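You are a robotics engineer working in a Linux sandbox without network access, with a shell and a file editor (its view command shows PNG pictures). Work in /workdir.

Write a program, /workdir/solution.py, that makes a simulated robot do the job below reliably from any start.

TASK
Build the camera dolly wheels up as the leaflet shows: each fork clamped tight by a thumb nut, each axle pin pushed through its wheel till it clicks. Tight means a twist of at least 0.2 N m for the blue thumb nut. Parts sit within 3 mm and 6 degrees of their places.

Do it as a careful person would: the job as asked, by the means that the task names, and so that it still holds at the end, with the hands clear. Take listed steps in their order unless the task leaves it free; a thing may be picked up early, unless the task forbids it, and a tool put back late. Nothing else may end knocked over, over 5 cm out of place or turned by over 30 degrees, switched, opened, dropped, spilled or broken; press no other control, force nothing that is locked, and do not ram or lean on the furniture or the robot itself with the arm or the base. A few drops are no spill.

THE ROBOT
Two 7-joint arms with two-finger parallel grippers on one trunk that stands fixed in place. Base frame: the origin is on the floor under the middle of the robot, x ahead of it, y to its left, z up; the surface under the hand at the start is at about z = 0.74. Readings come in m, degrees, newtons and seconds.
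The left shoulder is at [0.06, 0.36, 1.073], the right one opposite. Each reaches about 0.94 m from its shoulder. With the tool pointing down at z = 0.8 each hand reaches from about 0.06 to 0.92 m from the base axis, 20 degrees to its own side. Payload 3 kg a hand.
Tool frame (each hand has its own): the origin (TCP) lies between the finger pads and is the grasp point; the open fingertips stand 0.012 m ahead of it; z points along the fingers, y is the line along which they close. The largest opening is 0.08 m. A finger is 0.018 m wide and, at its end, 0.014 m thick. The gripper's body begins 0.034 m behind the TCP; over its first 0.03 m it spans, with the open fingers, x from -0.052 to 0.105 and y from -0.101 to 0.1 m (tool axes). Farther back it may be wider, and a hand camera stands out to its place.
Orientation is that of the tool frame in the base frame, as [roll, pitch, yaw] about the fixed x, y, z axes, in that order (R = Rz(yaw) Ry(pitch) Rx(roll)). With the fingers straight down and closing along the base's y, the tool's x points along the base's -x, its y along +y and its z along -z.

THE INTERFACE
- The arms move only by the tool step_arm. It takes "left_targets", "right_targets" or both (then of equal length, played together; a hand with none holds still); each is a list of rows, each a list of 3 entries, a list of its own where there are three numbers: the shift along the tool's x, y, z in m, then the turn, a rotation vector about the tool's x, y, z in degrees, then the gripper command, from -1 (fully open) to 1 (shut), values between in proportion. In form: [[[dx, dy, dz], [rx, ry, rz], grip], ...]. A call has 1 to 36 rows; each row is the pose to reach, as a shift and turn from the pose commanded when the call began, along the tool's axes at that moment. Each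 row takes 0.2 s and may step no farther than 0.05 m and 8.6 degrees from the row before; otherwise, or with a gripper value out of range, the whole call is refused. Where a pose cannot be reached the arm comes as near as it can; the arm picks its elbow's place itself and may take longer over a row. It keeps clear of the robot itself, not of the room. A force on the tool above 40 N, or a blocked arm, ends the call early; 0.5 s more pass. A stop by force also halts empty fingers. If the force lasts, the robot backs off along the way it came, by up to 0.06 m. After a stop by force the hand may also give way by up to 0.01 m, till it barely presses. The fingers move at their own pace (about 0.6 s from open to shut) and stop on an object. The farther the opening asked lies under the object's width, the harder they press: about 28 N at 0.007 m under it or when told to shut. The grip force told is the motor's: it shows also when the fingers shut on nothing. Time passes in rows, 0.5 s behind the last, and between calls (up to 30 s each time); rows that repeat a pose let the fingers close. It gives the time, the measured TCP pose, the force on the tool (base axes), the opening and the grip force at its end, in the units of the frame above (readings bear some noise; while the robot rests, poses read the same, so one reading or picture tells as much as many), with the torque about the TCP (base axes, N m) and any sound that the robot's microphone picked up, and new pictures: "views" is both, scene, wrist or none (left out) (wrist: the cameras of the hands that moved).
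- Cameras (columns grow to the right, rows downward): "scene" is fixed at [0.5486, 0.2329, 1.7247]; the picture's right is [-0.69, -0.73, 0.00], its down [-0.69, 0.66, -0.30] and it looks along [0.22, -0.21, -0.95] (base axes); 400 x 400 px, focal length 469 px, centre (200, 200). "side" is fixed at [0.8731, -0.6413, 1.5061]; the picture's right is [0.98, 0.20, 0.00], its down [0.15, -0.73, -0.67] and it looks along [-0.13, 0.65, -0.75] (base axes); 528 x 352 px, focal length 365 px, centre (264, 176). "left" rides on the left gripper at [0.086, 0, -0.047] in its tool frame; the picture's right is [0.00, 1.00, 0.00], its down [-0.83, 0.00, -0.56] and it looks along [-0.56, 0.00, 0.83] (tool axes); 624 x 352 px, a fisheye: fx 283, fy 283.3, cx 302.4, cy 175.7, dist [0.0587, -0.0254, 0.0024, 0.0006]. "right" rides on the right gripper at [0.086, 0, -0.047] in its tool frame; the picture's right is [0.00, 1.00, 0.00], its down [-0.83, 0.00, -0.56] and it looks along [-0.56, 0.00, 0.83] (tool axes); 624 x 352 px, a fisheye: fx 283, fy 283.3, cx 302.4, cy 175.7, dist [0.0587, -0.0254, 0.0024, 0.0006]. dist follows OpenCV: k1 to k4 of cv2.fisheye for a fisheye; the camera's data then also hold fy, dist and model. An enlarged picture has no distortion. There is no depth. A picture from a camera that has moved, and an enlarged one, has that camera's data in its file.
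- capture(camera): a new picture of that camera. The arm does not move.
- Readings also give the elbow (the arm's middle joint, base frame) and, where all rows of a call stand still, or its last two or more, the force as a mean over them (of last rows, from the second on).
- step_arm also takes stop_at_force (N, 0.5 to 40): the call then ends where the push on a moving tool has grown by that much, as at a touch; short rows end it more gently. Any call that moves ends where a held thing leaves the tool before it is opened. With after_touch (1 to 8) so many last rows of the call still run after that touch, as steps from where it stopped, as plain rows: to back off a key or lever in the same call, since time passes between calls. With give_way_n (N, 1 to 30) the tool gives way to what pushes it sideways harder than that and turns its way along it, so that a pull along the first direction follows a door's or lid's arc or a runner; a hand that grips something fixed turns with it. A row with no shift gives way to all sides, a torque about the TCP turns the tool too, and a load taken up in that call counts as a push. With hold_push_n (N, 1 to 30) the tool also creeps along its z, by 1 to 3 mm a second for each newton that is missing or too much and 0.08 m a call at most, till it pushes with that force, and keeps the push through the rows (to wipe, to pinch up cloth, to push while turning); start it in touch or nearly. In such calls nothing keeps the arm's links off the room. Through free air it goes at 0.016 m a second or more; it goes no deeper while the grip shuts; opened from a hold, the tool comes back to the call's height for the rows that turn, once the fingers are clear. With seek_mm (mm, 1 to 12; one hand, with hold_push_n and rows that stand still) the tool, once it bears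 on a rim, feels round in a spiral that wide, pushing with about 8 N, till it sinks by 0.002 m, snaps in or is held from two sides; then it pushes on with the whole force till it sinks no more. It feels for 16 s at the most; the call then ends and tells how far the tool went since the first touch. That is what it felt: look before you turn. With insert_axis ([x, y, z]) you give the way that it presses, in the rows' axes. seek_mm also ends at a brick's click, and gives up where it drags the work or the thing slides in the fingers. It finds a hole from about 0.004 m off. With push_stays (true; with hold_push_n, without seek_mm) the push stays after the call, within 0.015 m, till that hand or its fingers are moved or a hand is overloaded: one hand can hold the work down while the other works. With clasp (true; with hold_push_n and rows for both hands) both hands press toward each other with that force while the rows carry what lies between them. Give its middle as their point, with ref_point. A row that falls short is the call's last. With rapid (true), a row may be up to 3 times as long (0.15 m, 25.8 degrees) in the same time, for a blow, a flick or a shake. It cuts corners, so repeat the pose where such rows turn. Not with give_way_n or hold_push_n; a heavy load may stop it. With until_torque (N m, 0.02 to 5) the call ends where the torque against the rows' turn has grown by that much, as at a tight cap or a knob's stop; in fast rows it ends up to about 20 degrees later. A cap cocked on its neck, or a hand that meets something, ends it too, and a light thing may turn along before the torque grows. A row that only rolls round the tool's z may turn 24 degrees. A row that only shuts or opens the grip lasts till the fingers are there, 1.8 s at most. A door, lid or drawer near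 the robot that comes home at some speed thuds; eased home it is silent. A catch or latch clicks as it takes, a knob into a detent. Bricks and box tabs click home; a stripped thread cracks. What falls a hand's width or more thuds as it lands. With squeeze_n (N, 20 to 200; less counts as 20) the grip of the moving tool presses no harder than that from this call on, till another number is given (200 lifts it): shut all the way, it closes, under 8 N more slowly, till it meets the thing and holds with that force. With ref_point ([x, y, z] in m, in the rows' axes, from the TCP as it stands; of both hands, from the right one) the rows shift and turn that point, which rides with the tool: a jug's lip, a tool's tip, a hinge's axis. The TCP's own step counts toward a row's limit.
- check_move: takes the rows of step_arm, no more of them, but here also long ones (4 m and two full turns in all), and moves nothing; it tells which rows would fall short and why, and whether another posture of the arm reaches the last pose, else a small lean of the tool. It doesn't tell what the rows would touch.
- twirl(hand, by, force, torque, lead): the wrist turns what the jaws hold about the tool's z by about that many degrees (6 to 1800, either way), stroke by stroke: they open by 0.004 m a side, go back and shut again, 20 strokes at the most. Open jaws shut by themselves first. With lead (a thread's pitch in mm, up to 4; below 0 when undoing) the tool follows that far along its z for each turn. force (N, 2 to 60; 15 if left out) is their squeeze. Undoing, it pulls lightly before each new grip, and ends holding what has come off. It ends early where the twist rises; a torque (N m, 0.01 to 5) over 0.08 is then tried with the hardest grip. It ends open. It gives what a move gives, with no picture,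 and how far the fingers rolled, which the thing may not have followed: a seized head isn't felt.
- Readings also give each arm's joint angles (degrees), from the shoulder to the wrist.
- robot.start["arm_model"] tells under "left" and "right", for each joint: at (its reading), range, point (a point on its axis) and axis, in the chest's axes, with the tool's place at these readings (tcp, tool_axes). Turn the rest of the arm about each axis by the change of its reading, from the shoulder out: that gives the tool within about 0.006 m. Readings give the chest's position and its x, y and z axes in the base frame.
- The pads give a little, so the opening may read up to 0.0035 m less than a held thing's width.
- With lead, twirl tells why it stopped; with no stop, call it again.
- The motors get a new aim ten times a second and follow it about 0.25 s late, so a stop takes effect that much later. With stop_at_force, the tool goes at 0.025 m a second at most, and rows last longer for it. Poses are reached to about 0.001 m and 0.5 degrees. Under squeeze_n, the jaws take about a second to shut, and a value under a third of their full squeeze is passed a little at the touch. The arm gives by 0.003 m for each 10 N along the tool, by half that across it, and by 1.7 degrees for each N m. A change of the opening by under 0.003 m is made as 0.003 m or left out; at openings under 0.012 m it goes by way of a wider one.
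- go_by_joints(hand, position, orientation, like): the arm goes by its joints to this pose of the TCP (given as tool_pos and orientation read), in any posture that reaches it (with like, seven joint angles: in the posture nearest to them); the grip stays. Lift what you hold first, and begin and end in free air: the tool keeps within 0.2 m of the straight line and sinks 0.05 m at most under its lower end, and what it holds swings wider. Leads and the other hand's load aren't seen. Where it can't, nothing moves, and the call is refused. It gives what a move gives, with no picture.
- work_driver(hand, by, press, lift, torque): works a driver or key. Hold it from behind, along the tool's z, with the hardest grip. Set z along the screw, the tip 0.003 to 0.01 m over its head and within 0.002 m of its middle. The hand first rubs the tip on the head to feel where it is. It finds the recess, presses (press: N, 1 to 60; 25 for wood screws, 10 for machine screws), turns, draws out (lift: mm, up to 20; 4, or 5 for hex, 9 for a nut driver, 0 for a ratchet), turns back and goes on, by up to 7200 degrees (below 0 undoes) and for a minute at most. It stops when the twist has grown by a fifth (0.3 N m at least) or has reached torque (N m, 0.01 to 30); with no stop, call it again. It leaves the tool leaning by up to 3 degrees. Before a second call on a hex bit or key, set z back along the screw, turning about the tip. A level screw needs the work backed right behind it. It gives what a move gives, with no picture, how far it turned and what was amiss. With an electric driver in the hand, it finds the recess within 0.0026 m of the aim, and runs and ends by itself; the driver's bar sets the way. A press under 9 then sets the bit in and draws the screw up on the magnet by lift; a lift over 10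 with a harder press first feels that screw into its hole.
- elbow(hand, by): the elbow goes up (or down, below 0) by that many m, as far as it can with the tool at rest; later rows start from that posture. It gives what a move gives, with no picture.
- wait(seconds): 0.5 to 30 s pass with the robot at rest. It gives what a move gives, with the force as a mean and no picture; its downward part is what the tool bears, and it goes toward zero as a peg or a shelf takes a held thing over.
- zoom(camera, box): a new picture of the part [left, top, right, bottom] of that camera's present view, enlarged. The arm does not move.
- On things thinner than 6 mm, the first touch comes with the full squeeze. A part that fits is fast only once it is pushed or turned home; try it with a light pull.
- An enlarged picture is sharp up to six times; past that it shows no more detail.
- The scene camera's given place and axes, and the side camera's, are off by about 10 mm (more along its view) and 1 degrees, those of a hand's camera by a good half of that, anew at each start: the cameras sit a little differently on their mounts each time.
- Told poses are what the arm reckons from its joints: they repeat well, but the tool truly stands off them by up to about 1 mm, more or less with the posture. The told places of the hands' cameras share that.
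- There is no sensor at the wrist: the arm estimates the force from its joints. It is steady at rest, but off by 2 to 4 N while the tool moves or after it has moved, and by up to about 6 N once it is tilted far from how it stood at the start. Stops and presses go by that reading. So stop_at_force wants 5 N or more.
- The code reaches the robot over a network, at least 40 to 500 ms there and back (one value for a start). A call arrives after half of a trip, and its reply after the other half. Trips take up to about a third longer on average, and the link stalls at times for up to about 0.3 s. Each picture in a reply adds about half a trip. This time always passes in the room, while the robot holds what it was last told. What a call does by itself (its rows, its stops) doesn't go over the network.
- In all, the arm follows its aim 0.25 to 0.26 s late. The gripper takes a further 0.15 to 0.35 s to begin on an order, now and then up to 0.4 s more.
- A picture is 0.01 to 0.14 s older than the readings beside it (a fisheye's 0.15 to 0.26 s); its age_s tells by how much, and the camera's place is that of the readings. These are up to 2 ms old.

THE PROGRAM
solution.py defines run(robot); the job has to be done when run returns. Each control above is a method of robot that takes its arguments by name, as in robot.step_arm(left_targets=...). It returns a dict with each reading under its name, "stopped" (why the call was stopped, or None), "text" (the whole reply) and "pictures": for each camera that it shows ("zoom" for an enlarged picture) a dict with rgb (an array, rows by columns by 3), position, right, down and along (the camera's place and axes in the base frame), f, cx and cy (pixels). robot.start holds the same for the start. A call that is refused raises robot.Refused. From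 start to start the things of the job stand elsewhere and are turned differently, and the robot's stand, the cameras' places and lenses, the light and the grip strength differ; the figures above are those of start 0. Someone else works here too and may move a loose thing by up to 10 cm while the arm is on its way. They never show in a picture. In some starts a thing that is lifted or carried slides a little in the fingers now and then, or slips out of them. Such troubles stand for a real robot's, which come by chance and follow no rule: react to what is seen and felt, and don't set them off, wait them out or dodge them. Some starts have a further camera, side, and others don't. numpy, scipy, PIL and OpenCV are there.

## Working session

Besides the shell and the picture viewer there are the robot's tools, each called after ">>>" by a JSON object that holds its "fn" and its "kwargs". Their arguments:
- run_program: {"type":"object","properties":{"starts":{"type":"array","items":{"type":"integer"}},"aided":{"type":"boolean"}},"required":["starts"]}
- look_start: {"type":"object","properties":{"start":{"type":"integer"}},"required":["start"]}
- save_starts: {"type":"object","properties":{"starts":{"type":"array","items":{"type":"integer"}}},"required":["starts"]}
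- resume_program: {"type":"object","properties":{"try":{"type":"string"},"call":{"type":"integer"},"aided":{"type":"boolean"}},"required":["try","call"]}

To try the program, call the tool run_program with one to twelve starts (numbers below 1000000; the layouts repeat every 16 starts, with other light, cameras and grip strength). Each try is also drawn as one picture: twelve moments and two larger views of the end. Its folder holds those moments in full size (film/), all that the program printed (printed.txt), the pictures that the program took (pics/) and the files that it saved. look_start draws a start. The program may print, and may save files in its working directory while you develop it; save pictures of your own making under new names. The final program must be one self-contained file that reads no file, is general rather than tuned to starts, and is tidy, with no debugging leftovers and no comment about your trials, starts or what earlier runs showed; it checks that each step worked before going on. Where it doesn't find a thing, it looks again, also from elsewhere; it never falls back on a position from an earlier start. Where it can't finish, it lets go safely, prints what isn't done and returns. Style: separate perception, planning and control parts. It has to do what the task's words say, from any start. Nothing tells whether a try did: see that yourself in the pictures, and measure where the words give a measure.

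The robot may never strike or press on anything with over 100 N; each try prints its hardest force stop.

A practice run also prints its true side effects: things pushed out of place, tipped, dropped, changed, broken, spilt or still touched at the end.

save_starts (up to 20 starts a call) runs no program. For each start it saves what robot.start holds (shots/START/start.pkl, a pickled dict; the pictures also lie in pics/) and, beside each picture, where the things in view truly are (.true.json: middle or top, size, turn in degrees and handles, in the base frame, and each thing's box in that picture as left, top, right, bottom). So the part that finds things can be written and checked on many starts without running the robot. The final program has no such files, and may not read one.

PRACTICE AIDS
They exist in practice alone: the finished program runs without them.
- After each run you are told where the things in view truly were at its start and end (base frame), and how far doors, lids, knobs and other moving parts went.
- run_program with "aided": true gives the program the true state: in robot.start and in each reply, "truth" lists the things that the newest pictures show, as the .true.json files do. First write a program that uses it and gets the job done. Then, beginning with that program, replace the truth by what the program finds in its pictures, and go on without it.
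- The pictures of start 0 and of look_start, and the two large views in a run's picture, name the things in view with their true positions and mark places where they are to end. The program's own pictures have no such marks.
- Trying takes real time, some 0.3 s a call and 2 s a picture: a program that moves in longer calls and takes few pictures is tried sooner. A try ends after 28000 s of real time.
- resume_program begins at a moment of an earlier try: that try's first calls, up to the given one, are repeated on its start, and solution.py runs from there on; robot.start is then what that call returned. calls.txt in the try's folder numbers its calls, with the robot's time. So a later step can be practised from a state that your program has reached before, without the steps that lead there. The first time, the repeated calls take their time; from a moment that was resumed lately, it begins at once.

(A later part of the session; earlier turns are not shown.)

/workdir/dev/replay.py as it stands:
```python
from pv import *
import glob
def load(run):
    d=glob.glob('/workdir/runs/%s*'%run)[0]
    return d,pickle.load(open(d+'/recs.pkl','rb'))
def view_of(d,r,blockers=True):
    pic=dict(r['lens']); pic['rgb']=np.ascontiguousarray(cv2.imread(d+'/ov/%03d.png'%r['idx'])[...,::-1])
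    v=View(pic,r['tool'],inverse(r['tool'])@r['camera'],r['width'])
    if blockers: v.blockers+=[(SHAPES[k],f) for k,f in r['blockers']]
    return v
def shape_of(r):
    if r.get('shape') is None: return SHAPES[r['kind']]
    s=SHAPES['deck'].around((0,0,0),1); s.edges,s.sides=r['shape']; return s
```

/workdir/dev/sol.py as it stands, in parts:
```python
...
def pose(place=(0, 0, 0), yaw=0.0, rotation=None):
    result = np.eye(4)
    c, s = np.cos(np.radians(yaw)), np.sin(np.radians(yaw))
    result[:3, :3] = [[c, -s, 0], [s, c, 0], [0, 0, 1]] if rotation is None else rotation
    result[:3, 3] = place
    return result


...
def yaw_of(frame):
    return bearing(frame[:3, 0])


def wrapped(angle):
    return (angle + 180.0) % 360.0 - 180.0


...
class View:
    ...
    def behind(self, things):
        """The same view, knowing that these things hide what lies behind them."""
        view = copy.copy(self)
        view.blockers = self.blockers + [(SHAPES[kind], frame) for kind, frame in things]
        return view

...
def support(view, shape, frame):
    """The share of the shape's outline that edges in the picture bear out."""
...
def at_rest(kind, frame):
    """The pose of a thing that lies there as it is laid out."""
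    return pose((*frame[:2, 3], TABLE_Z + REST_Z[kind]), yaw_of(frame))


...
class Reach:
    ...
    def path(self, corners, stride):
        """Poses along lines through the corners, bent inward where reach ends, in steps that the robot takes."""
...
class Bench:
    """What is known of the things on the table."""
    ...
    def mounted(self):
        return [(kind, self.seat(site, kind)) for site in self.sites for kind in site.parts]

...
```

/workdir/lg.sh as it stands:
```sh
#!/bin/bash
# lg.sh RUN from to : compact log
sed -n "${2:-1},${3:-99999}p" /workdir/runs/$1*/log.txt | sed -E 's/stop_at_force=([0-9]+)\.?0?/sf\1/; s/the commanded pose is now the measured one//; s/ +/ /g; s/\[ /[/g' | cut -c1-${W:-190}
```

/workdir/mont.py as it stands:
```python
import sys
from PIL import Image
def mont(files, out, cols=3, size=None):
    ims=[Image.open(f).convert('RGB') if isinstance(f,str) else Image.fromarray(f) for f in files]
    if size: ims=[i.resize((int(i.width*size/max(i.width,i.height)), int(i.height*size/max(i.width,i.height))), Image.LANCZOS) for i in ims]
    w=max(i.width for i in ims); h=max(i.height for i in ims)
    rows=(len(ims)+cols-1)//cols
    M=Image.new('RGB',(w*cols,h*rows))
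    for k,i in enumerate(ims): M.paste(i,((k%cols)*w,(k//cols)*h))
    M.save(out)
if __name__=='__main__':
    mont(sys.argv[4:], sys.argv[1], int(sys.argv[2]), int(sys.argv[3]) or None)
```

```bash
cd /workdir && W=200 ./lg.sh 033_start42 60 175
```

```text
 83.0 #31 detect p8 nut 0.2s 0.77[640. -365.9 750. ]/0/t0 0.71[658.6 -309.2 750. ]/0/t0
 83.0 #31 detect p9 nut 0.0s 
 83.0 #31 detect p1 wheel 1.4s 0.87[911.4 187.7 771. ]/74/t0 0.58[897.7 139.2 771. ]/70/t0
 83.0 #31 detect p2 wheel 1.3s 0.74[899.4 139.3 771. ]/76/t0
 83.0 #31 detect p8 wheel 1.1s 0.90[850.3 -354.7 771. ]/80/t0 0.73[859.7 -305.6 771. ]/80/t0
 83.0 #31 detect p9 wheel 1.3s 0.62[859.6 -305. 771. ]/77/t0
 83.0 #31 detect p1 pin 1.3s 0.68[800.1 194.8 755.5]/74/t0 0.43[843.4 183.7 755.5]/82/t0
 83.0 #31 detect p2 pin 1.2s 0.77[801.5 194.8 755.5]/76/t0 0.73[842.4 183.9 755.5]/77/t0
 83.0 #31 detect p8 pin 1.1s 0.90[747.2 -312.1 755.5]/-100/t0 0.81[788.4 -320.2 755.5]/-101/t0
 83.0 #31 detect p9 pin 0.0s 
 83.0 #31 == build
 83.0 #31 ==== advance [0, 0, 0, 0] deck [785.2 -67.3] 94.5
 83.0 #31 == mount right fork [620. -65.9 740. ] near right
 115.2 #32 r 6 [630.2 -120. 832. ] hd11/0 F [1.2 0.5 0.6] Tz 0.11 w42.9/0 j7 12.9 
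 115.2 #33 relocate p15 fork 0.89 [-0.2 -0.7 0. 0. -0. -0.1] at [619.3 -65.8 740. ] -78.9 
 116.9 #34 r 2 [630.3 -119.8 798. ] hd11/0 F [0.6 -0.7 -0.8] Tz -0.01 w42.9/0 j7 14.0 
 119.2 #35 r 8 sf8 [630.2 -119.8 770.4] hd11/0 F [1.7 -0.2 -1.7] Tz -0.01 w42.9/0 j7 13.8 
 120.7 #36 r 2 [630.2 -119.9 770.5] hd11/0 F [1.8 -0.5 -1.7] Tz 0.0 w29.9/38 j7 13.8 
 122.2 #37 r 4 [629.4 -119.9 802.3] hd11/0 F [0. -0.9 -1.4] Tz 0.0 w29.9/38 j7 13.7 
 122.2 #37 == place_fork right near right
 122.2 #37 == bring right near right
 125.1 #38 r 11 [768.8 -173.6 800.5] hd5/0 F [0. -0.1 -0.7] Tz 0.14 w29.9/38 j7 10.5 
 125.1 #39 held_pose p16 fork 0.75 [0.1 -0.3 -0.4 0.5 -0.2 0.1] at [763.5 -119.1 769.4] -85.1 
 125.1 #39 relocate p16 marks 0.64 [-0.7 0.8 -0.1 -0. -0. -0.3] at [784.4 -68.1 739.9] 94.2 
 127.3 #40 r 3 [732.4 -177.1 799.6] hd4/0 F [1.2 1.1 -1. ] Tz -0.1 w29.9/38 j7 11.4 
 128.4 #41 r 2 [733.2 -177.1 793.3] hd4/0 F [0.9 -0.3 -1.2] Tz -0.01 w29.9/38 j7 11.4 
 130.4 #42 r 6 sf8 [733.4 -177.1 778.9] hd4/0 F [-0.1 0.5 -0.1] Tz 0.1 w29.9/38 j7 11.1 TOUCH6 
 131.7 #43 r 2 [733.4 -177.1 778.9] hd4/0 F [0. 0.6 -0.2] Tz 0.1 w39.8/0 j7 11.1 
 133.2 #44 r 4 [733.9 -177.1 818.6] hd4/0 F [0.4 -0.2 -0.6] Tz 0.09 w39.8/0 j7 11.0 
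 133.2 #44 == finish_fork right near right
 134.5 #45 r 3 [715.8 -158.1 843.3] hd4/0 F [0.6 -0.9 -0.4] Tz 0.0 w39.8/0 j7 13.4 
 134.5 #46 relocate p17 fork 0.83 [-0.3 0.8 -0.2 0.7 -0. 0.4] at [729.1 -122. 747.8] -85.4 
 134.5 #46 ==== advance [0, 1, 0, 0] deck [784.4 -68.1] 94.2
 134.5 #46 == mount right fork [609.2 -200.2 740. ] near left
 136.7 #47 r 5 [616. -255.4 831.8] hd8/0 F [1.3 0. 0. ] Tz -0.12 w42.9/0 j7 3.7 
 136.7 #48 relocate p18 fork 0.86 [0.1 -0.8 0.1 0. -0. -0.2] at [608.4 -200.4 740.1] -82.3 
 138.3 #49 r 2 [615.7 -253.8 798. ] hd8/0 F [0.4 0.5 0.6] Tz 0.17 w42.9/0 j7 3.6 
 140.6 #50 r 8 sf8 [616.2 -254.8 770.6] hd8/0 F [-1.1 0.4 1.5] Tz 0.03 w42.9/0 j7 4.0 
 142.1 #51 r 2 [615.8 -255.3 770.3] hd8/0 F [-1. 0.3 1. ] Tz 0.01 w29.9/38 j7 3.6 
 143.6 #52 r 4 [616.1 -255.4 801.9] hd8/0 F [-0.1 -1.5 -1.3] Tz -0.06 w29.9/38 j7 3.5 
 143.6 #52 == place_fork right near left
 143.6 #52 == bring right near left
 148.3 #53 r 20 [671.2 -22.2 840.6] hd152/0 F [-0.3 -1.7 -1.3] Tz -0.01 w29.9/38 j7 -108.0 
 150.4 #54 r 7 [683.1 29.7 800.5] hd-176/0 F [-0.7 0.1 -1.7] Tz 0.17 w29.9/38 j7 -135.8 
 150.4 #55 held_pose p19 fork 0.82 [0.1 -0.5 -0.5 0.3 -0.2 0.2] at [687.4 -25. 769.7] 94.1 
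 150.4 #55 relocate p19 marks 0.73 [1.1 -0.9 -0. -0. 0. 0.5] at [785.2 -66.9 740. ] 94.7 
 152.2 #56 r 3 [716.1 32.7 799.3] hd-175/1 F [-1.3 0.3 -1.1] Tz 0.02 w29.9/38 j7 -140.3 
 153.4 #57 r 2 [716.4 33.1 793.4] hd-176/1 F [0.4 0.7 -0.8] Tz -0.03 w29.9/38 j7 -139.8 
 154.7 #58 r 6 sf8 [716.6 32.9 789.3] hd-176/0 F [0.4 -0.6 -1. ] Tz -0.05 w29.9/38 j7 -139.8 TOUCH3 
 166.0 #59 r 2 hold_push_n=8.0 seek_mm=3 [708.3 30.8 778.1] hd-174/0 F [-5.6 -5.3 11.3] Tz -0.45 w29.9/38 j7 -140.7 the right tool went since the first touch: [-0.0083, -0.0023, -0.0003]
 168.3 #60 r 2 [708.3 30.6 778.2] hd-174/0 F [2. 0.2 0.2] Tz 0.08 w39.8/0 j7 -140.6 
 169.8 #61 r 4 [708.6 31.7 812.2] hd-173/0 F [0.7 0.2 -0.2] Tz -0.01 w39.8/0 j7 -141.6 
 169.8 #61 == finish_fork right near left
 171.1 #62 r 3 [733.7 13.4 842.9] hd-175/0 F [0.6 -0.4 -0.8] Tz 0.1 w39.8/0 j7 -143.4 
 171.1 #63 relocate p20 fork 0.85 [-1.8 7.4 0.2 0.4 -0.1 0.8] at [714. -24.5 748.2] 95.5 
 171.1 #63 !! finish_fork the fork is not seated at the near left site
 171.1 #63 == free_hand
 171.1 #63 == find_deck
 175.9 #64 r 17 [757.2 -125.3 963.5] hd65/5 F [1. -0.3 0.6] Tz 0.09 w79.8/0 j7 -39.9 
 175.9 #65 detect p21 deck 7.8s 0.74[778. -68.5 747.9]/95/t0 0.26[768.2 30.6 748. ]/95/t0
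 175.9 #65 ==== advance [0, 1, 0, 0] deck [778. -68.5] 95.5
 175.9 #65 == search fork 
 187.3 #66 r 14 [678.1 48.6 897.2] hd-30/1 F [1.2 -0.4 0.6] Tz -0.02 w79.8/0 j7 63.3 
 187.3 #67 detect_stray p22 fork 34.4s 0.31[716.3 0.9 755. ]/96/t0 0.30[710.3 54.3 755. ]/-84/t0 0.68[711. 4. 764.]/95/t0 0.25[705.7 57.7 763.9]/-84/t0 0.25[701.6 36.5 797.6]/-26/t87 0.16[722.2 89. 80
 187.3 #67 -> search True
 187.3 #67 ==== advance [0, 1, 0, 0] deck [778. -68.5] 95.5
 187.3 #67 == mount left fork [713.9 -23.8 749. ] near left
 221.5 #68 r 16 [521.5 -400.3 961.3] hd0/0 F [1.4 -0.7 0.6] Tz 0.04 w79.8/0 j7 -3.9 
 225.0 #69 l 14 [706.7 30.6 839.7] hd5/1 F [0.7 -1.2 -1.8] Tz -0.15 w42.9/0 j7 34.3 
 225.0 #70 relocate p23 fork 0.84 [-0.3 0.7 -1.1 0. -0.1 -0.4] at [713.2 -24.2 747.9] 95.1 
 227.1 #71 l 2 [708.4 30.4 806. ] hd5/0 F [0.9 -0.2 -1.4] Tz 0.12 w42.9/0 j7 34.2 
 229.4 #72 l 8 sf8 [708.1 30.2 778.3] hd5/0 F [0.6 -2.7 0.1] Tz 0.07 w42.9/0 j7 34.3 
 230.9 #73 l 2 [708.1 30.2 778.5] hd5/1 F [-1.3 0.2 -3.1] Tz 0.07 w29.9/38 j7 34.3 
 232.4 #74 l 4 [708.1 30.5 810. ] hd5/1 F [-3.1 0.3 -2.4] Tz -0.03 w29.9/38 j7 34.2 
 232.4 #74 == place_fork left near left
 232.4 #74 == bring left near left
 234.6 #75 l 7 [741.8 33.3 800.6] hd6/0 F [0.7 -1.4 -1.3] Tz 0.12 w29.9/38 j7 32.5 
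 234.6 #76 held_pose p24 fork 0.76 [-0.1 0.4 -0.3 0.3 -0. -0. ] at [746.8 -21.7 769.9] 95.7 
 234.6 #76 relocate p24 marks 0.58 [0.1 1. -0.1 -0. 0. -0.5] at [777. -68.5 739.9] 95.0 
 236.7 #77 l 3 [708. 31.3 799.9] hd5/1 F [2. -0.2 -2.5] Tz 0.14 w29.9/38 j7 33.7 
 237.8 #78 l 2 [708.7 30.5 793.7] hd5/0 F [1. 0.1 -1.5] Tz 0.08 w29.9/38 j7 33.4 
 239.1 #79 l 6 sf8 [709.1 30.3 789.1] hd5/0 F [-1.2 -2.4 -1.4] Tz 0.09 w29.9/38 j7 33.3 TOUCH3 
 254.2 #80 l 2 hold_push_n=8.0 seek_mm=3 [706.9 38.5 778.3] hd5/1 F [-1.4 -2.6 4.7] Tz 0.27 w29.9/38 j7 33.0 the left tool went since the first touch: [-0.0022, 0.0077, -0.0019]
 256.5 #81 l 2 [707. 38.5 778.4] hd5/1 F [-0.4 -0.8 -2.1] Tz 0.13 w39.8/0 j7 33.1 
 258.1 #82 l 4 [706. 40.4 815.1] hd5/1 F [1.2 -2.3 -3.2] Tz -0.06 w39.8/0 j7 32.9 
 258.1 #82 == finish_fork left near left
 259.5 #83 l 3 [694.6 9.9 842.7] hd5/0 F [1.5 0.2 -1.8] Tz 0.03 w39.8/0 j7 35.1 
 259.5 #84 relocate p25 fork 0.85 [7.6 0.6 -0.4 -0.6 -0.1 -0.6] at [711.7 -16.4 747.6] 94.4 
 259.5 #84 !! finish_fork the fork is not seated at the near left site
 259.5 #84 == free_hand
 259.5 #84 == find_deck
 262.4 #85 l 7 [644.2 -5.5 938.1] hd-25/12 F [-1.5 -1.1 -0.5] Tz 0.11 w79.8/0 j7 13.2 
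 262.4 #86 detect p26 deck 9.4s 0.62[776.8 -60.3 747.9]/95/t0 0.19[819.3 -278.3 748. ]/95/t0
 262.4 #86 ==== advance [0, 1, 0, 0] deck [776.8 -60.3] 95.7
 262.4 #86 == search fork 
 273.4 #87 l 4 [630.9 75.8 891.7] hd-25/12 F [-1.1 -1.2 0. ] Tz 0.13 w79.8/0 j7 6.9 
 273.4 #88 detect_stray p27 fork 32.7s 0.32[716.5 5.6 755. ]/92/t0 0.27[958.2 -265.4 755. ]/52/t0 0.72[708.1 11.6 763.7]/94/t0 0.25[733. 146.2 787.7]/1/t36 0.20[677.8 35.3 779.1]/85/t24 0.16[703.7 64.
 273.4 #88 -> search True
 273.4 #88 ==== advance [0, 1, 0, 0] deck [776.8 -60.3] 95.7
 273.4 #88 == mount left fork [710.3 -16.3 748.6] near left
 305.6 #89 l 6 [706.3 37.4 840.8] hd5/0 F [0.3 -0.5 -1.1] Tz 0.01 w42.9/0 j7 32.6 
 305.6 #90 relocate p28 fork 0.83 [-0.4 -0.8 -0.9 -0.6 0. 0. ] at [711.1 -16.6 747.7] 94.6 
 307.2 #91 l 2 [705.6 38. 806.1] hd5/1 F [-1.1 -1.7 -2.7] Tz 0.05 w42.9/0 j7 32.6 
 309.7 #92 l 9 sf8 [707. 38.2 778. ] hd5/1 F [-1.5 -1.3 0.2] Tz 0.11 w42.9/0 j7 32.5 
 311.7 #93 l 2 [707. 38.3 778. ] hd5/1 F [-1.7 0.1 0. ] Tz 0.07 w29.9/38 j7 32.6 
 313.2 #94 l 4 [706.5 38.4 809.7] hd5/1 F [0.2 0.1 -2.7] Tz 0.08 w29.9/38 j7 32.5 
 313.2 #94 == place_fork left near left
 313.2 #94 == bring left near left
 315.3 #95 l 7 [741.3 41.4 800.4] hd6/0 F [0.4 0.3 -1.4] Tz 0.11 w29.9/37 j7 31.8 
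 315.3 #96 held_pose p29 fork 0.76 [-0.2 0. -0.3 0.2 0. -0.1] at [746.2 -13.4 769.7] 95.4 
 315.3 #96 relocate p29 marks 0.62 [0.8 0.5 -0.1 -0. 0. 0.5] at [776.2 -59.6 739.9] 96.2 
 317.4 #97 l 3 [705.6 38.7 799.5] hd6/0 F [0.9 -1. -2. ] Tz -0.05 w29.9/38 j7 33.9 
 318.5 #98 l 2 [705.1 37.9 793. ] hd6/0 F [-0.2 1.5 -0.8] Tz 0.09 w29.9/38 j7 34.0 
 320.4 #99 l 6 sf8 [706.2 38.4 778.2] hd6/1 F [-3.6 3.4 3.7] Tz 0.08 w29.9/38 j7 34.1 
 322.1 #100 l 2 [706.2 38.5 778.2] hd6/1 F [-1. 2.2 -1.1] Tz 0.05 w39.8/0 j7 33.9 
 323.6 #101 l 4 [705.8 38.6 814.3] hd6/1 F [0.1 -0.7 -3.4] Tz 0.02 w39.8/0 j7 33.9 
```

```bash
cd /workdir && n=$(grep -n "slipped" runs/033_start40/log.txt | head -1 | cut -d: -f1); W=200 ./lg.sh 033_start40 $((n+131)) $((n+190)); grep -n "relocate.* pin" runs/033_start41/log.txt | cut -c1-120; python3 mont.py m1.png 3 520 runs/033_start39/ov/054.png runs/033_start39/ov/057.png runs/033_start40/ov/053.png runs/033_start40/ov/046.png runs/033_start40/ov/064.png runs/033_start40/ov/067.png
```

```text
1213.8 #467 !! shift the fingers met something on the way to a wheel
1213.8 #467 == free_hand
1215.4 #468 r 3 [766. -237.5 795.9] hd169/15 F [-0.2 -0.7 -1.6] Tz -0.14 w62.7/0 j7 -150.9 
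1215.4 #468 == find_deck
1220.4 #469 r 20 [575.2 -102.7 928.5] hd25/12 F [-0.6 -0.9 -0.8] Tz -0.17 w79.7/0 j7 6.9 
1221.5 #470 r 1 [575.5 -102.8 928.3] hd25/12 F [-1. -2.1 -1.1] Tz -0.15 w79.7/0 j7 6.9 
1221.5 #471 detect p71 deck 11.2s 0.24[697.5 -46.3 748. ]/99/t0 0.12[721.5 88.5 748. ]/67/t0
1235.8 #472 r 7 [634.1 -45.2 983.4] hd0/10 F [0.1 -3.7 -2.3] Tz -0.19 w79.7/0 j7 28.9 
1235.8 #473 detect p72 deck 5.2s 0.30[699.4 -46.5 748. ]/99/t0 0.15[827.2 -201. 748. ]/0/t0
1244.7 #474 r 10 [651.7 -140. 1011.5] hd65/5 F [0. -1.6 -2.5] Tz -0.07 w79.7/0 j7 -37.7 
1244.7 #475 detect p73 deck 7.0s 0.36[698.8 -46.8 748. ]/98/t0 0.13[701.7 -182.6 748. ]/84/t0
1244.7 #475 ==== advance [3, 3, 3, 2] deck [698.8 -46.8] 99.0
1244.7 #475 == make_way wheel
1244.7 #475 == shift wheel 
1257.1 #476 r 10 [757.8 -262.5 818.7] hd94/25 F [-3.1 -1.3 -4. ] Tz -0.22 w62.7/0 j7 -98.5 
1257.1 #477 relocate p74 wheel 0.84 [-0.7 1.1 0.3 -0. -1.1 0.3] at [757.8 -235.7 756.3] -19.7 col1
1260.9 #478 r 3 [756.3 -247.6 790.2] hd85/25 F [-3. -4. -2.2] Tz -0.19 w62.7/0 j7 -91.4 
1263.7 #479 r 9 sf8 [758.3 -235.9 764.1] hd85/25 F [-2.1 -2.6 0.1] Tz -0.13 w62.7/0 j7 -91.1 
1265.9 #480 r 2 [758.3 -235.9 764.2] hd85/25 F [-2.3 -3.2 -0.3] Tz -0.15 w49.1/28 j7 -91.1 
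1267.7 #481 r 4 [757.8 -235.1 796.2] hd85/25 F [-1.1 0.6 -3.1] Tz -0.15 w49.1/28 j7 -90.1 
1267.7 #481 == lay_down right
1273.1 #482 r 20 [728.1 -386.8 836.1] hd163/40 F [1.2 0.7 -1.4] Tz -0.23 w49.1/28 j7 -47.3 
1275.7 #483 r 7 [721.7 -420.5 791.4] hd-180/55 F [2.6 0.4 -1.9] Tz -0.12 w49.1/28 j7 -68.3 
1278.4 #484 r 9 sf8 [722.6 -420.5 766.7] hd180/55 F [1. -1.2 0.4] Tz -0.12 w49.1/28 j7 -76.8 TOUCH9 
1280.0 #485 r 2 [722.6 -420.4 766.7] hd-180/55 F [0.9 -0.9 -0.1] Tz -0.14 w59.2/0 j7 -76.8 
1281.8 #486 r 4 [689.8 -420.3 788.9] hd-180/55 F [0.6 0.5 -0.8] Tz -0.11 w59.2/0 j7 -79.0 
1281.8 #486 ==== advance [3, 3, 3, 2] deck [698.8 -46.8] 99.0
1281.8 #486 == search wheel 
1286.7 #487 r 20 [688.7 -407.6 866.4] hd62/24 F [2. -1.3 -1.8] Tz -0.19 w79.9/0 j7 -24.0 
1290.6 #488 r 15 [686.8 -398.1 892.6] hd-30/0 F [-0.5 -3.2 -1.6] Tz -0.07 w79.9/0 j7 64.9 
1290.6 #489 detect_stray p75 wheel 4.3s 0.44[722.1 -422.2 771. ]/3/t0 0.67[726. -424. 763.3]/-179/t0 0.33[710.7 -417.7 790. ]/-172/t5
1290.6 #489 -> search True
1290.6 #489 ==== advance [3, 3, 3, 2] deck [698.8 -46.8] 99.0
1290.6 #489 == mount right wheel [726. -424. 763.3] far right
1298.6 #490 r 9 [724.9 -424.4 848.9] hd-90/1 F [-0.8 -0.6 -2.8] Tz -0.15 w30.9/0 j7 118.5 
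1298.6 #491 relocate p76 wheel 0.94 [0.9 0.5 0.8 -0. -0.8 0.1] at [725.1 -424.5 764.1] -179.9 col1
1300.8 #492 r 2 [725.4 -424.3 815.2] hd-90/0 F [-0.1 -1.9 -2.2] Tz -0.06 w30.9/0 j7 118.1 
1303.5 #493 r 9 sf8 [725.9 -424.4 787.2] hd-90/0 F [-0.3 -3.4 -1.4] Tz -0.02 w30.9/0 j7 118.5 
1305.3 #494 r 2 [725.9 -424.5 787.3] hd-90/0 F [-0.1 -3.4 -1.4] Tz 0.01 w17.6/28 j7 118.5 
1307.1 #495 r 4 [726. -424.1 818.4] hd-90/0 F [1.1 -0.5 -4.2] Tz -0.15 w17.6/28 j7 118.0 
1307.1 #495 == place_wheel right far right
1307.1 #495 == bring right far right
1311.2 #496 r 16 [796.9 -138.3 845.3] hd9/0 F [0.8 -1.4 -3.2] Tz -0.15 w17.6/28 j7 31.0 
1311.2 #497 held_pose p77 wheel 0.90 [-0.1 -0. -0. 0. -0.2 0.1] at [796.8 -138.3 822.1] -81.3 col1
1311.2 #497 relocate p77 fork 0.63 [2.6 -3.7 0. -0. -0. 0.4] at [762.5 -90. 748. ] -80.6 
1314.0 #498 r 3 [771.4 -144.2 844.6] hd9/1 F [-0.2 -1.2 -2.4] Tz -0.07 w17.6/28 j7 34.3 
1315.4 #499 r 2 [771.5 -144.5 839.1] hd9/0 F [1.5 -3.1 -2.6] Tz -0.14 w17.6/28 j7 34.5 
1318.6 #500 r 11 sf8 [772.3 -144. 801.8] hd9/0 F [0.7 -2.7 2.6] Tz -0.13 w17.6/28 j7 34.0 
1320.6 #501 r 2 [772.3 -143.9 801.9] hd9/0 F [0. -2.5 -1.2] Tz -0.12 w27.7/0 j7 33.9 
1322.4 #502 r 4 [772.2 -144.7 839.1] hd9/0 F [-1.2 -1.2 -1.2] Tz -0.1 w27.7/0 j7 33.8 
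1322.4 #502 == finish_wheel right far right
1323.8 #503 r 2 [752.8 -126.5 843.5] hd9/0 F [-0.4 -1.1 -3. ] Tz -0.06 w27.7/0 j7 38.1 
1323.8 #504 relocate p78 fork 0.77 [-1.4 0.6 -0. 0. -0. 0.1] at [762.9 -88.5 748. ] -80.5 
1323.8 #504 along_its_way p78 wheel 0.80 [0.4 0.1 -0.9 0. -0.3 -0.1]
1323.8 #504 ==== advance [3, 3, 3, 3] deck [695.4 -49.1] 99.5
1323.8 #504 == mount right pin [728.1 -289.8 755.5] near right
1329.2 #505 r 12 [728.6 -299.7 822.7] hd88/0 F [0. -2.4 -1.5] Tz -0.08 w27.7/0 j7 -47.2 
1329.2 #506 relocate p79 pin 0.86 [0.4 0.6 0. 0. -0. 0.6] at [728.7 -290.2 755.5] -91.2 col1
1331.4 #507 r 2 [728.8 -299.4 790.4] hd89/0 F [-0.6 -1.6 -1.2] Tz -0.15 w27.7/0 j7 -47.9 
1334.0 #508 r 9 sf8 [729.3 -298.5 769.1] hd89/0 F [-0.3 -1.4 -0.8] Tz -0.12 w27.7/0 j7 -47.7 TOUCH9 
737:1287.4 #564 relocate p72 pin 0.81 [-0.2  0.5 -0.  -0.  -0.   0.8] at [ 744.8 -248.8  755.5] -121.3 col1
773:1338.7 #589 relocate p77 pin 0.78 [ 0.1  0.6  0.   0.  -0.   0.4] at [ 780.5 -270.8  755.5] -121.6 col1
811:1395.9 #616 relocate p82 pin 0.88 [-0.5  0.6  0.   0.  -0.  -1. ] at [739.5 266.4 755.5] 90.3 col1
847:1447.4 #641 relocate p87 pin 0.90 [ 0.1  0.7  0.  -0.  -0.  -0.1] at [781.7 267.2 755.5] 90.4 col1
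```

View /workdir/m1.png

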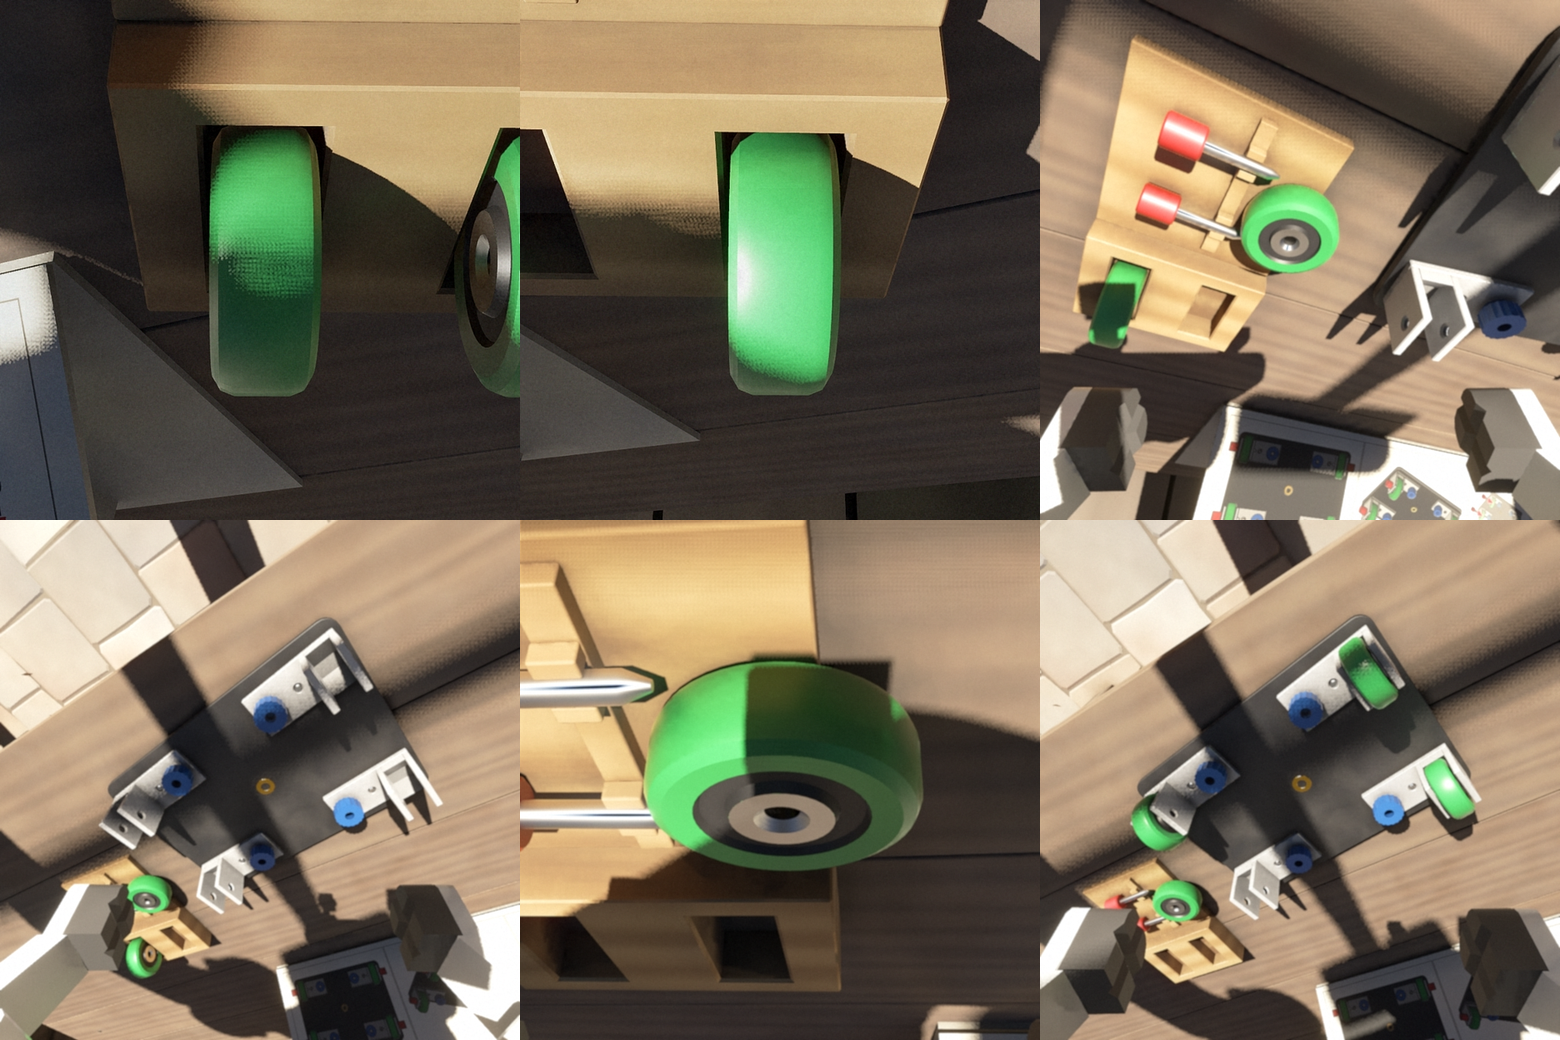

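```bash
cd /workdir/dev && cat > t_deck.py <<'E'
from replay import *
import sys
for run in sys.argv[1:]:
    d,recs=load(run)
    states=sorted((int(os.path.basename(f)[:-4]),f) for f in glob.glob(d+'/states/*.pkl'))
    log=open(d+'/log.txt').read().split('\n')
    for r in recs:
        if r['name']!='detect' or r['kind']!='deck' or not r['result']: continue
        n=int([l for l in log if 'detect p%d deck'%r['idx'] in l][0].split('#')[1].split()[0])
        prev=[f for k,f in states if k<=n]
        if not prev: continue
        st=pickle.load(open(prev[-1],'rb')); b=Bench(); b.deck=st['deck']
        for s,(p,g) in zip(b.sites,st['sites']): s.parts=p
        v=view_of(d,r); out=[]; known=b.deck
        for sc,f in r['result']:
            b.deck=at_rest('deck',f)@pose(yaw=180*(abs(wrapped(yaw_of(f)-yaw_of(known)))>90))
            m=b.mounted(); s2=support(v.behind(m),SHAPES['deck'],b.deck)
            fs=[fit(v.behind([x for x in m if x[1] is not fr]),SHAPES[k],fr,RESTING)[0] for k,fr in m if k=='fork']
            out.append('%.2f>%.2f forks %s d%.0f'%(sc,s2,np.round(fs,2).tolist(),np.linalg.norm(b.deck[:2,3]-known[:2,3])))
        print(run[-2:],r['idx'],' | '.join(out))
E
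sed -i '1a import os' t_deck.py; python3 t_deck.py 033_start40 033_start39 028_start34 028_start37 028_start38
```

```text
40 9 0.64>0.64 forks [] d0 | 0.15>0.15 forks [] d208
40 22 0.61>0.65 forks [0.6, 0.5] d0 | 0.16>0.14 forks [0.1, 0.12] d148
40 46 0.32>0.51 forks [0.52, 0.42, 0.56, 0.54] d4 | 0.14>0.15 forks [0.08, 0.05, 0.12, 0.09] d174
40 47 0.32>0.45 forks [0.58, 0.61, 0.51, 0.49] d3
40 48 0.26>0.44 forks [0.53, 0.43, 0.63, 0.48] d4
40 49 0.30>0.47 forks [0.6, 0.42, 0.6, 0.49] d5 | 0.12>0.11 forks [0.12, 0.01, 0.09, 0.13] d182
40 50 0.26>0.39 forks [0.23, 0.37, 0.22, 0.48] d4
40 51 0.31>0.49 forks [0.47, 0.4, 0.56, 0.54] d5 | 0.21>0.30 forks [0.04, 0.07, 0.18, 0.04] d291
40 52 0.34>0.51 forks [0.55, 0.6, 0.56, 0.48] d0
40 65 0.30>0.46 forks [0.57, 0.47, 0.65, 0.54] d3 | 0.14>0.08 forks [0.11, 0.1, 0.17, 0.17] d138
40 66 0.30>0.51 forks [0.51, 0.52, 0.54, 0.47] d3
40 67 0.28>0.42 forks [0.49, 0.34, 0.56, 0.53] d2 | 0.10>0.09 forks [0.18, 0.05, 0.05, 0.11] d177
40 68 0.33>0.54 forks [0.56, 0.61, 0.46, 0.64] d0
40 71 0.24>0.39 forks [0.41, 0.38, 0.38, 0.42] d1 | 0.12>0.12 forks [0.16, 0.11, 0.07, 0.09] d138
40 72 0.30>0.47 forks [0.59, 0.49, 0.66, 0.54] d2 | 0.15>0.22 forks [0.18, 0.0, 0.05, 0.07] d201
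40 73 0.36>0.59 forks [0.51, 0.49, 0.55, 0.49] d0 | 0.13>0.14 forks [0.09, 0.01, 0.16, 0.13] d136
39 9 0.68>0.66 forks [] d0 | 0.35>0.35 forks [] d100
39 22 0.60>0.64 forks [0.64, 0.63] d0 | 0.19>0.16 forks [0.31, 0.1] d129
39 24 0.41>0.44 forks [0.56, 0.7] d0 | 0.17>0.16 forks [0.12, 0.15] d100
39 55 0.41>0.66 forks [0.71, 0.64, 0.7, 0.64] d0 | 0.15>0.16 forks [0.05, 0.17, 0.1, 0.1] d191
39 58 0.42>0.74 forks [0.64, 0.65, 0.71, 0.65] d0 | 0.15>0.09 forks [0.16, 0.14, 0.16, 0.05] d113
39 64 0.42>0.67 forks [0.72, 0.61, 0.72, 0.64] d0 | 0.18>0.18 forks [0.06, 0.11, 0.12, 0.13] d208
39 71 0.37>0.68 forks [0.6, 0.68, 0.66, 0.71] d0
39 72 0.40>0.67 forks [0.62, 0.67, 0.67, 0.76] d0 | 0.15>0.11 forks [0.14, 0.14, 0.24, 0.15] d120
39 73 0.43>0.69 forks [0.73, 0.61, 0.71, 0.64] d0 | 0.18>0.19 forks [0.12, 0.08, 0.07, 0.1] d98
39 74 0.43>0.71 forks [0.71, 0.74, 0.7, 0.76] d0 | 0.15>0.20 forks [0.3, 0.07, 0.13, 0.07] d116
39 75 0.42>0.73 forks [0.68, 0.65, 0.72, 0.64] d0 | 0.16>0.16 forks [0.11, 0.04, 0.07, 0.09] d204
39 76 0.35>0.63 forks [0.62, 0.68, 0.67, 0.72] d0
39 77 0.41>0.64 forks [0.6, 0.7, 0.66, 0.73] d0 | 0.14>0.13 forks [0.12, 0.1, 0.1, 0.06] d126
39 78 0.41>0.65 forks [0.7, 0.63, 0.71, 0.65] d0 | 0.15>0.14 forks [0.06, 0.19, 0.12, 0.08] d188
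39 79 0.26>0.27 forks [0.7, 0.74, 0.57, 0.73] d2 | 0.14>0.18 forks [0.31, 0.09, 0.13, 0.07] d116
39 80 0.39>0.68 forks [0.63, 0.68, 0.72, 0.65] d0 | 0.17>0.17 forks [0.1, 0.03, 0.1, 0.12] d203
39 81 0.24>0.33 forks [0.59, 0.68, 0.47, 0.72] d2 | 0.16>0.23 forks [0.07, 0.06, 0.09, 0.13] d170
39 82 0.37>0.56 forks [0.64, 0.69, 0.65, 0.73] d0 | 0.16>0.15 forks [0.15, 0.1, 0.1, 0.07] d129
39 83 0.43>0.68 forks [0.71, 0.64, 0.71, 0.64] d0 | 0.15>0.15 forks [0.12, 0.17, 0.11, 0.12] d202
39 84 0.26>0.31 forks [0.71, 0.71, 0.57, 0.73] d1 | 0.14>0.18 forks [0.29, 0.07, 0.13, 0.06] d115
39 85 0.40>0.70 forks [0.65, 0.62, 0.72, 0.66] d0 | 0.14>0.10 forks [0.19, 0.09, 0.17, 0.09] d118
39 86 0.39>0.69 forks [0.6, 0.69, 0.66, 0.73] d0
39 87 0.40>0.63 forks [0.67, 0.67, 0.69, 0.72] d0 | 0.14>0.15 forks [0.15, 0.06, 0.23, 0.08] d127
39 88 0.28>0.40 forks [0.59, 0.62, 0.55, 0.63] d2 | 0.19>0.21 forks [0.14, 0.06, 0.06, 0.1] d99
39 89 0.41>0.66 forks [0.7, 0.73, 0.68, 0.74] d0 | 0.14>0.19 forks [0.27, 0.07, 0.14, 0.11] d116
34 24 0.64>0.64 forks [] d0 | 0.26>0.26 forks [] d120
34 37 0.66>0.70 forks [0.73, 0.73] d0 | 0.24>0.27 forks [0.19, 0.12] d100
34 40 0.61>0.65 forks [0.73, 0.71] d0 | 0.24>0.27 forks [0.08, 0.12] d100
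34 52 0.32>0.41 forks [0.24, 0.73, 0.67, 0.71] d35 | 0.19>0.22 forks [0.15, 0.06, 0.11, 0.0] d348
34 53 0.51>0.56 forks [0.69, 0.63, 0.66, 0.71] d0 | 0.14>0.16 forks [0.07, 0.07, 0.14, 0.31] d281
34 77 0.44>0.75 forks [0.65, 0.71, 0.65, 0.65] d0
37 9 0.73>0.73 forks [] d0 | 0.26>0.26 forks [] d120
37 22 0.63>0.68 forks [0.7, 0.57] d0 | 0.27>0.29 forks [0.05, 0.12] d100
37 76 0.30>0.46 forks [0.73, 0.61, 0.74, 0.57] d1
37 77 0.46>0.79 forks [0.63, 0.73, 0.64, 0.78] d0
38 9 0.72>0.68 forks [] d0 | 0.18>0.18 forks [] d121
38 21 0.67>0.70 forks [0.71, 0.65] d0 | 0.17>0.17 forks [0.15, 0.07] d222
38 23 0.57>0.56 forks [0.69, 0.63] d0 | 0.15>0.15 forks [0.06, 0.14] d93
38 44 0.31>0.39 forks [0.62, 0.13, 0.49, 0.47] d2 | 0.16>0.19 forks [0.08, 0.05, 0.2, 0.04] d206
38 45 0.40>0.52 forks [0.76, 0.63, 0.72, 0.69] d0
```

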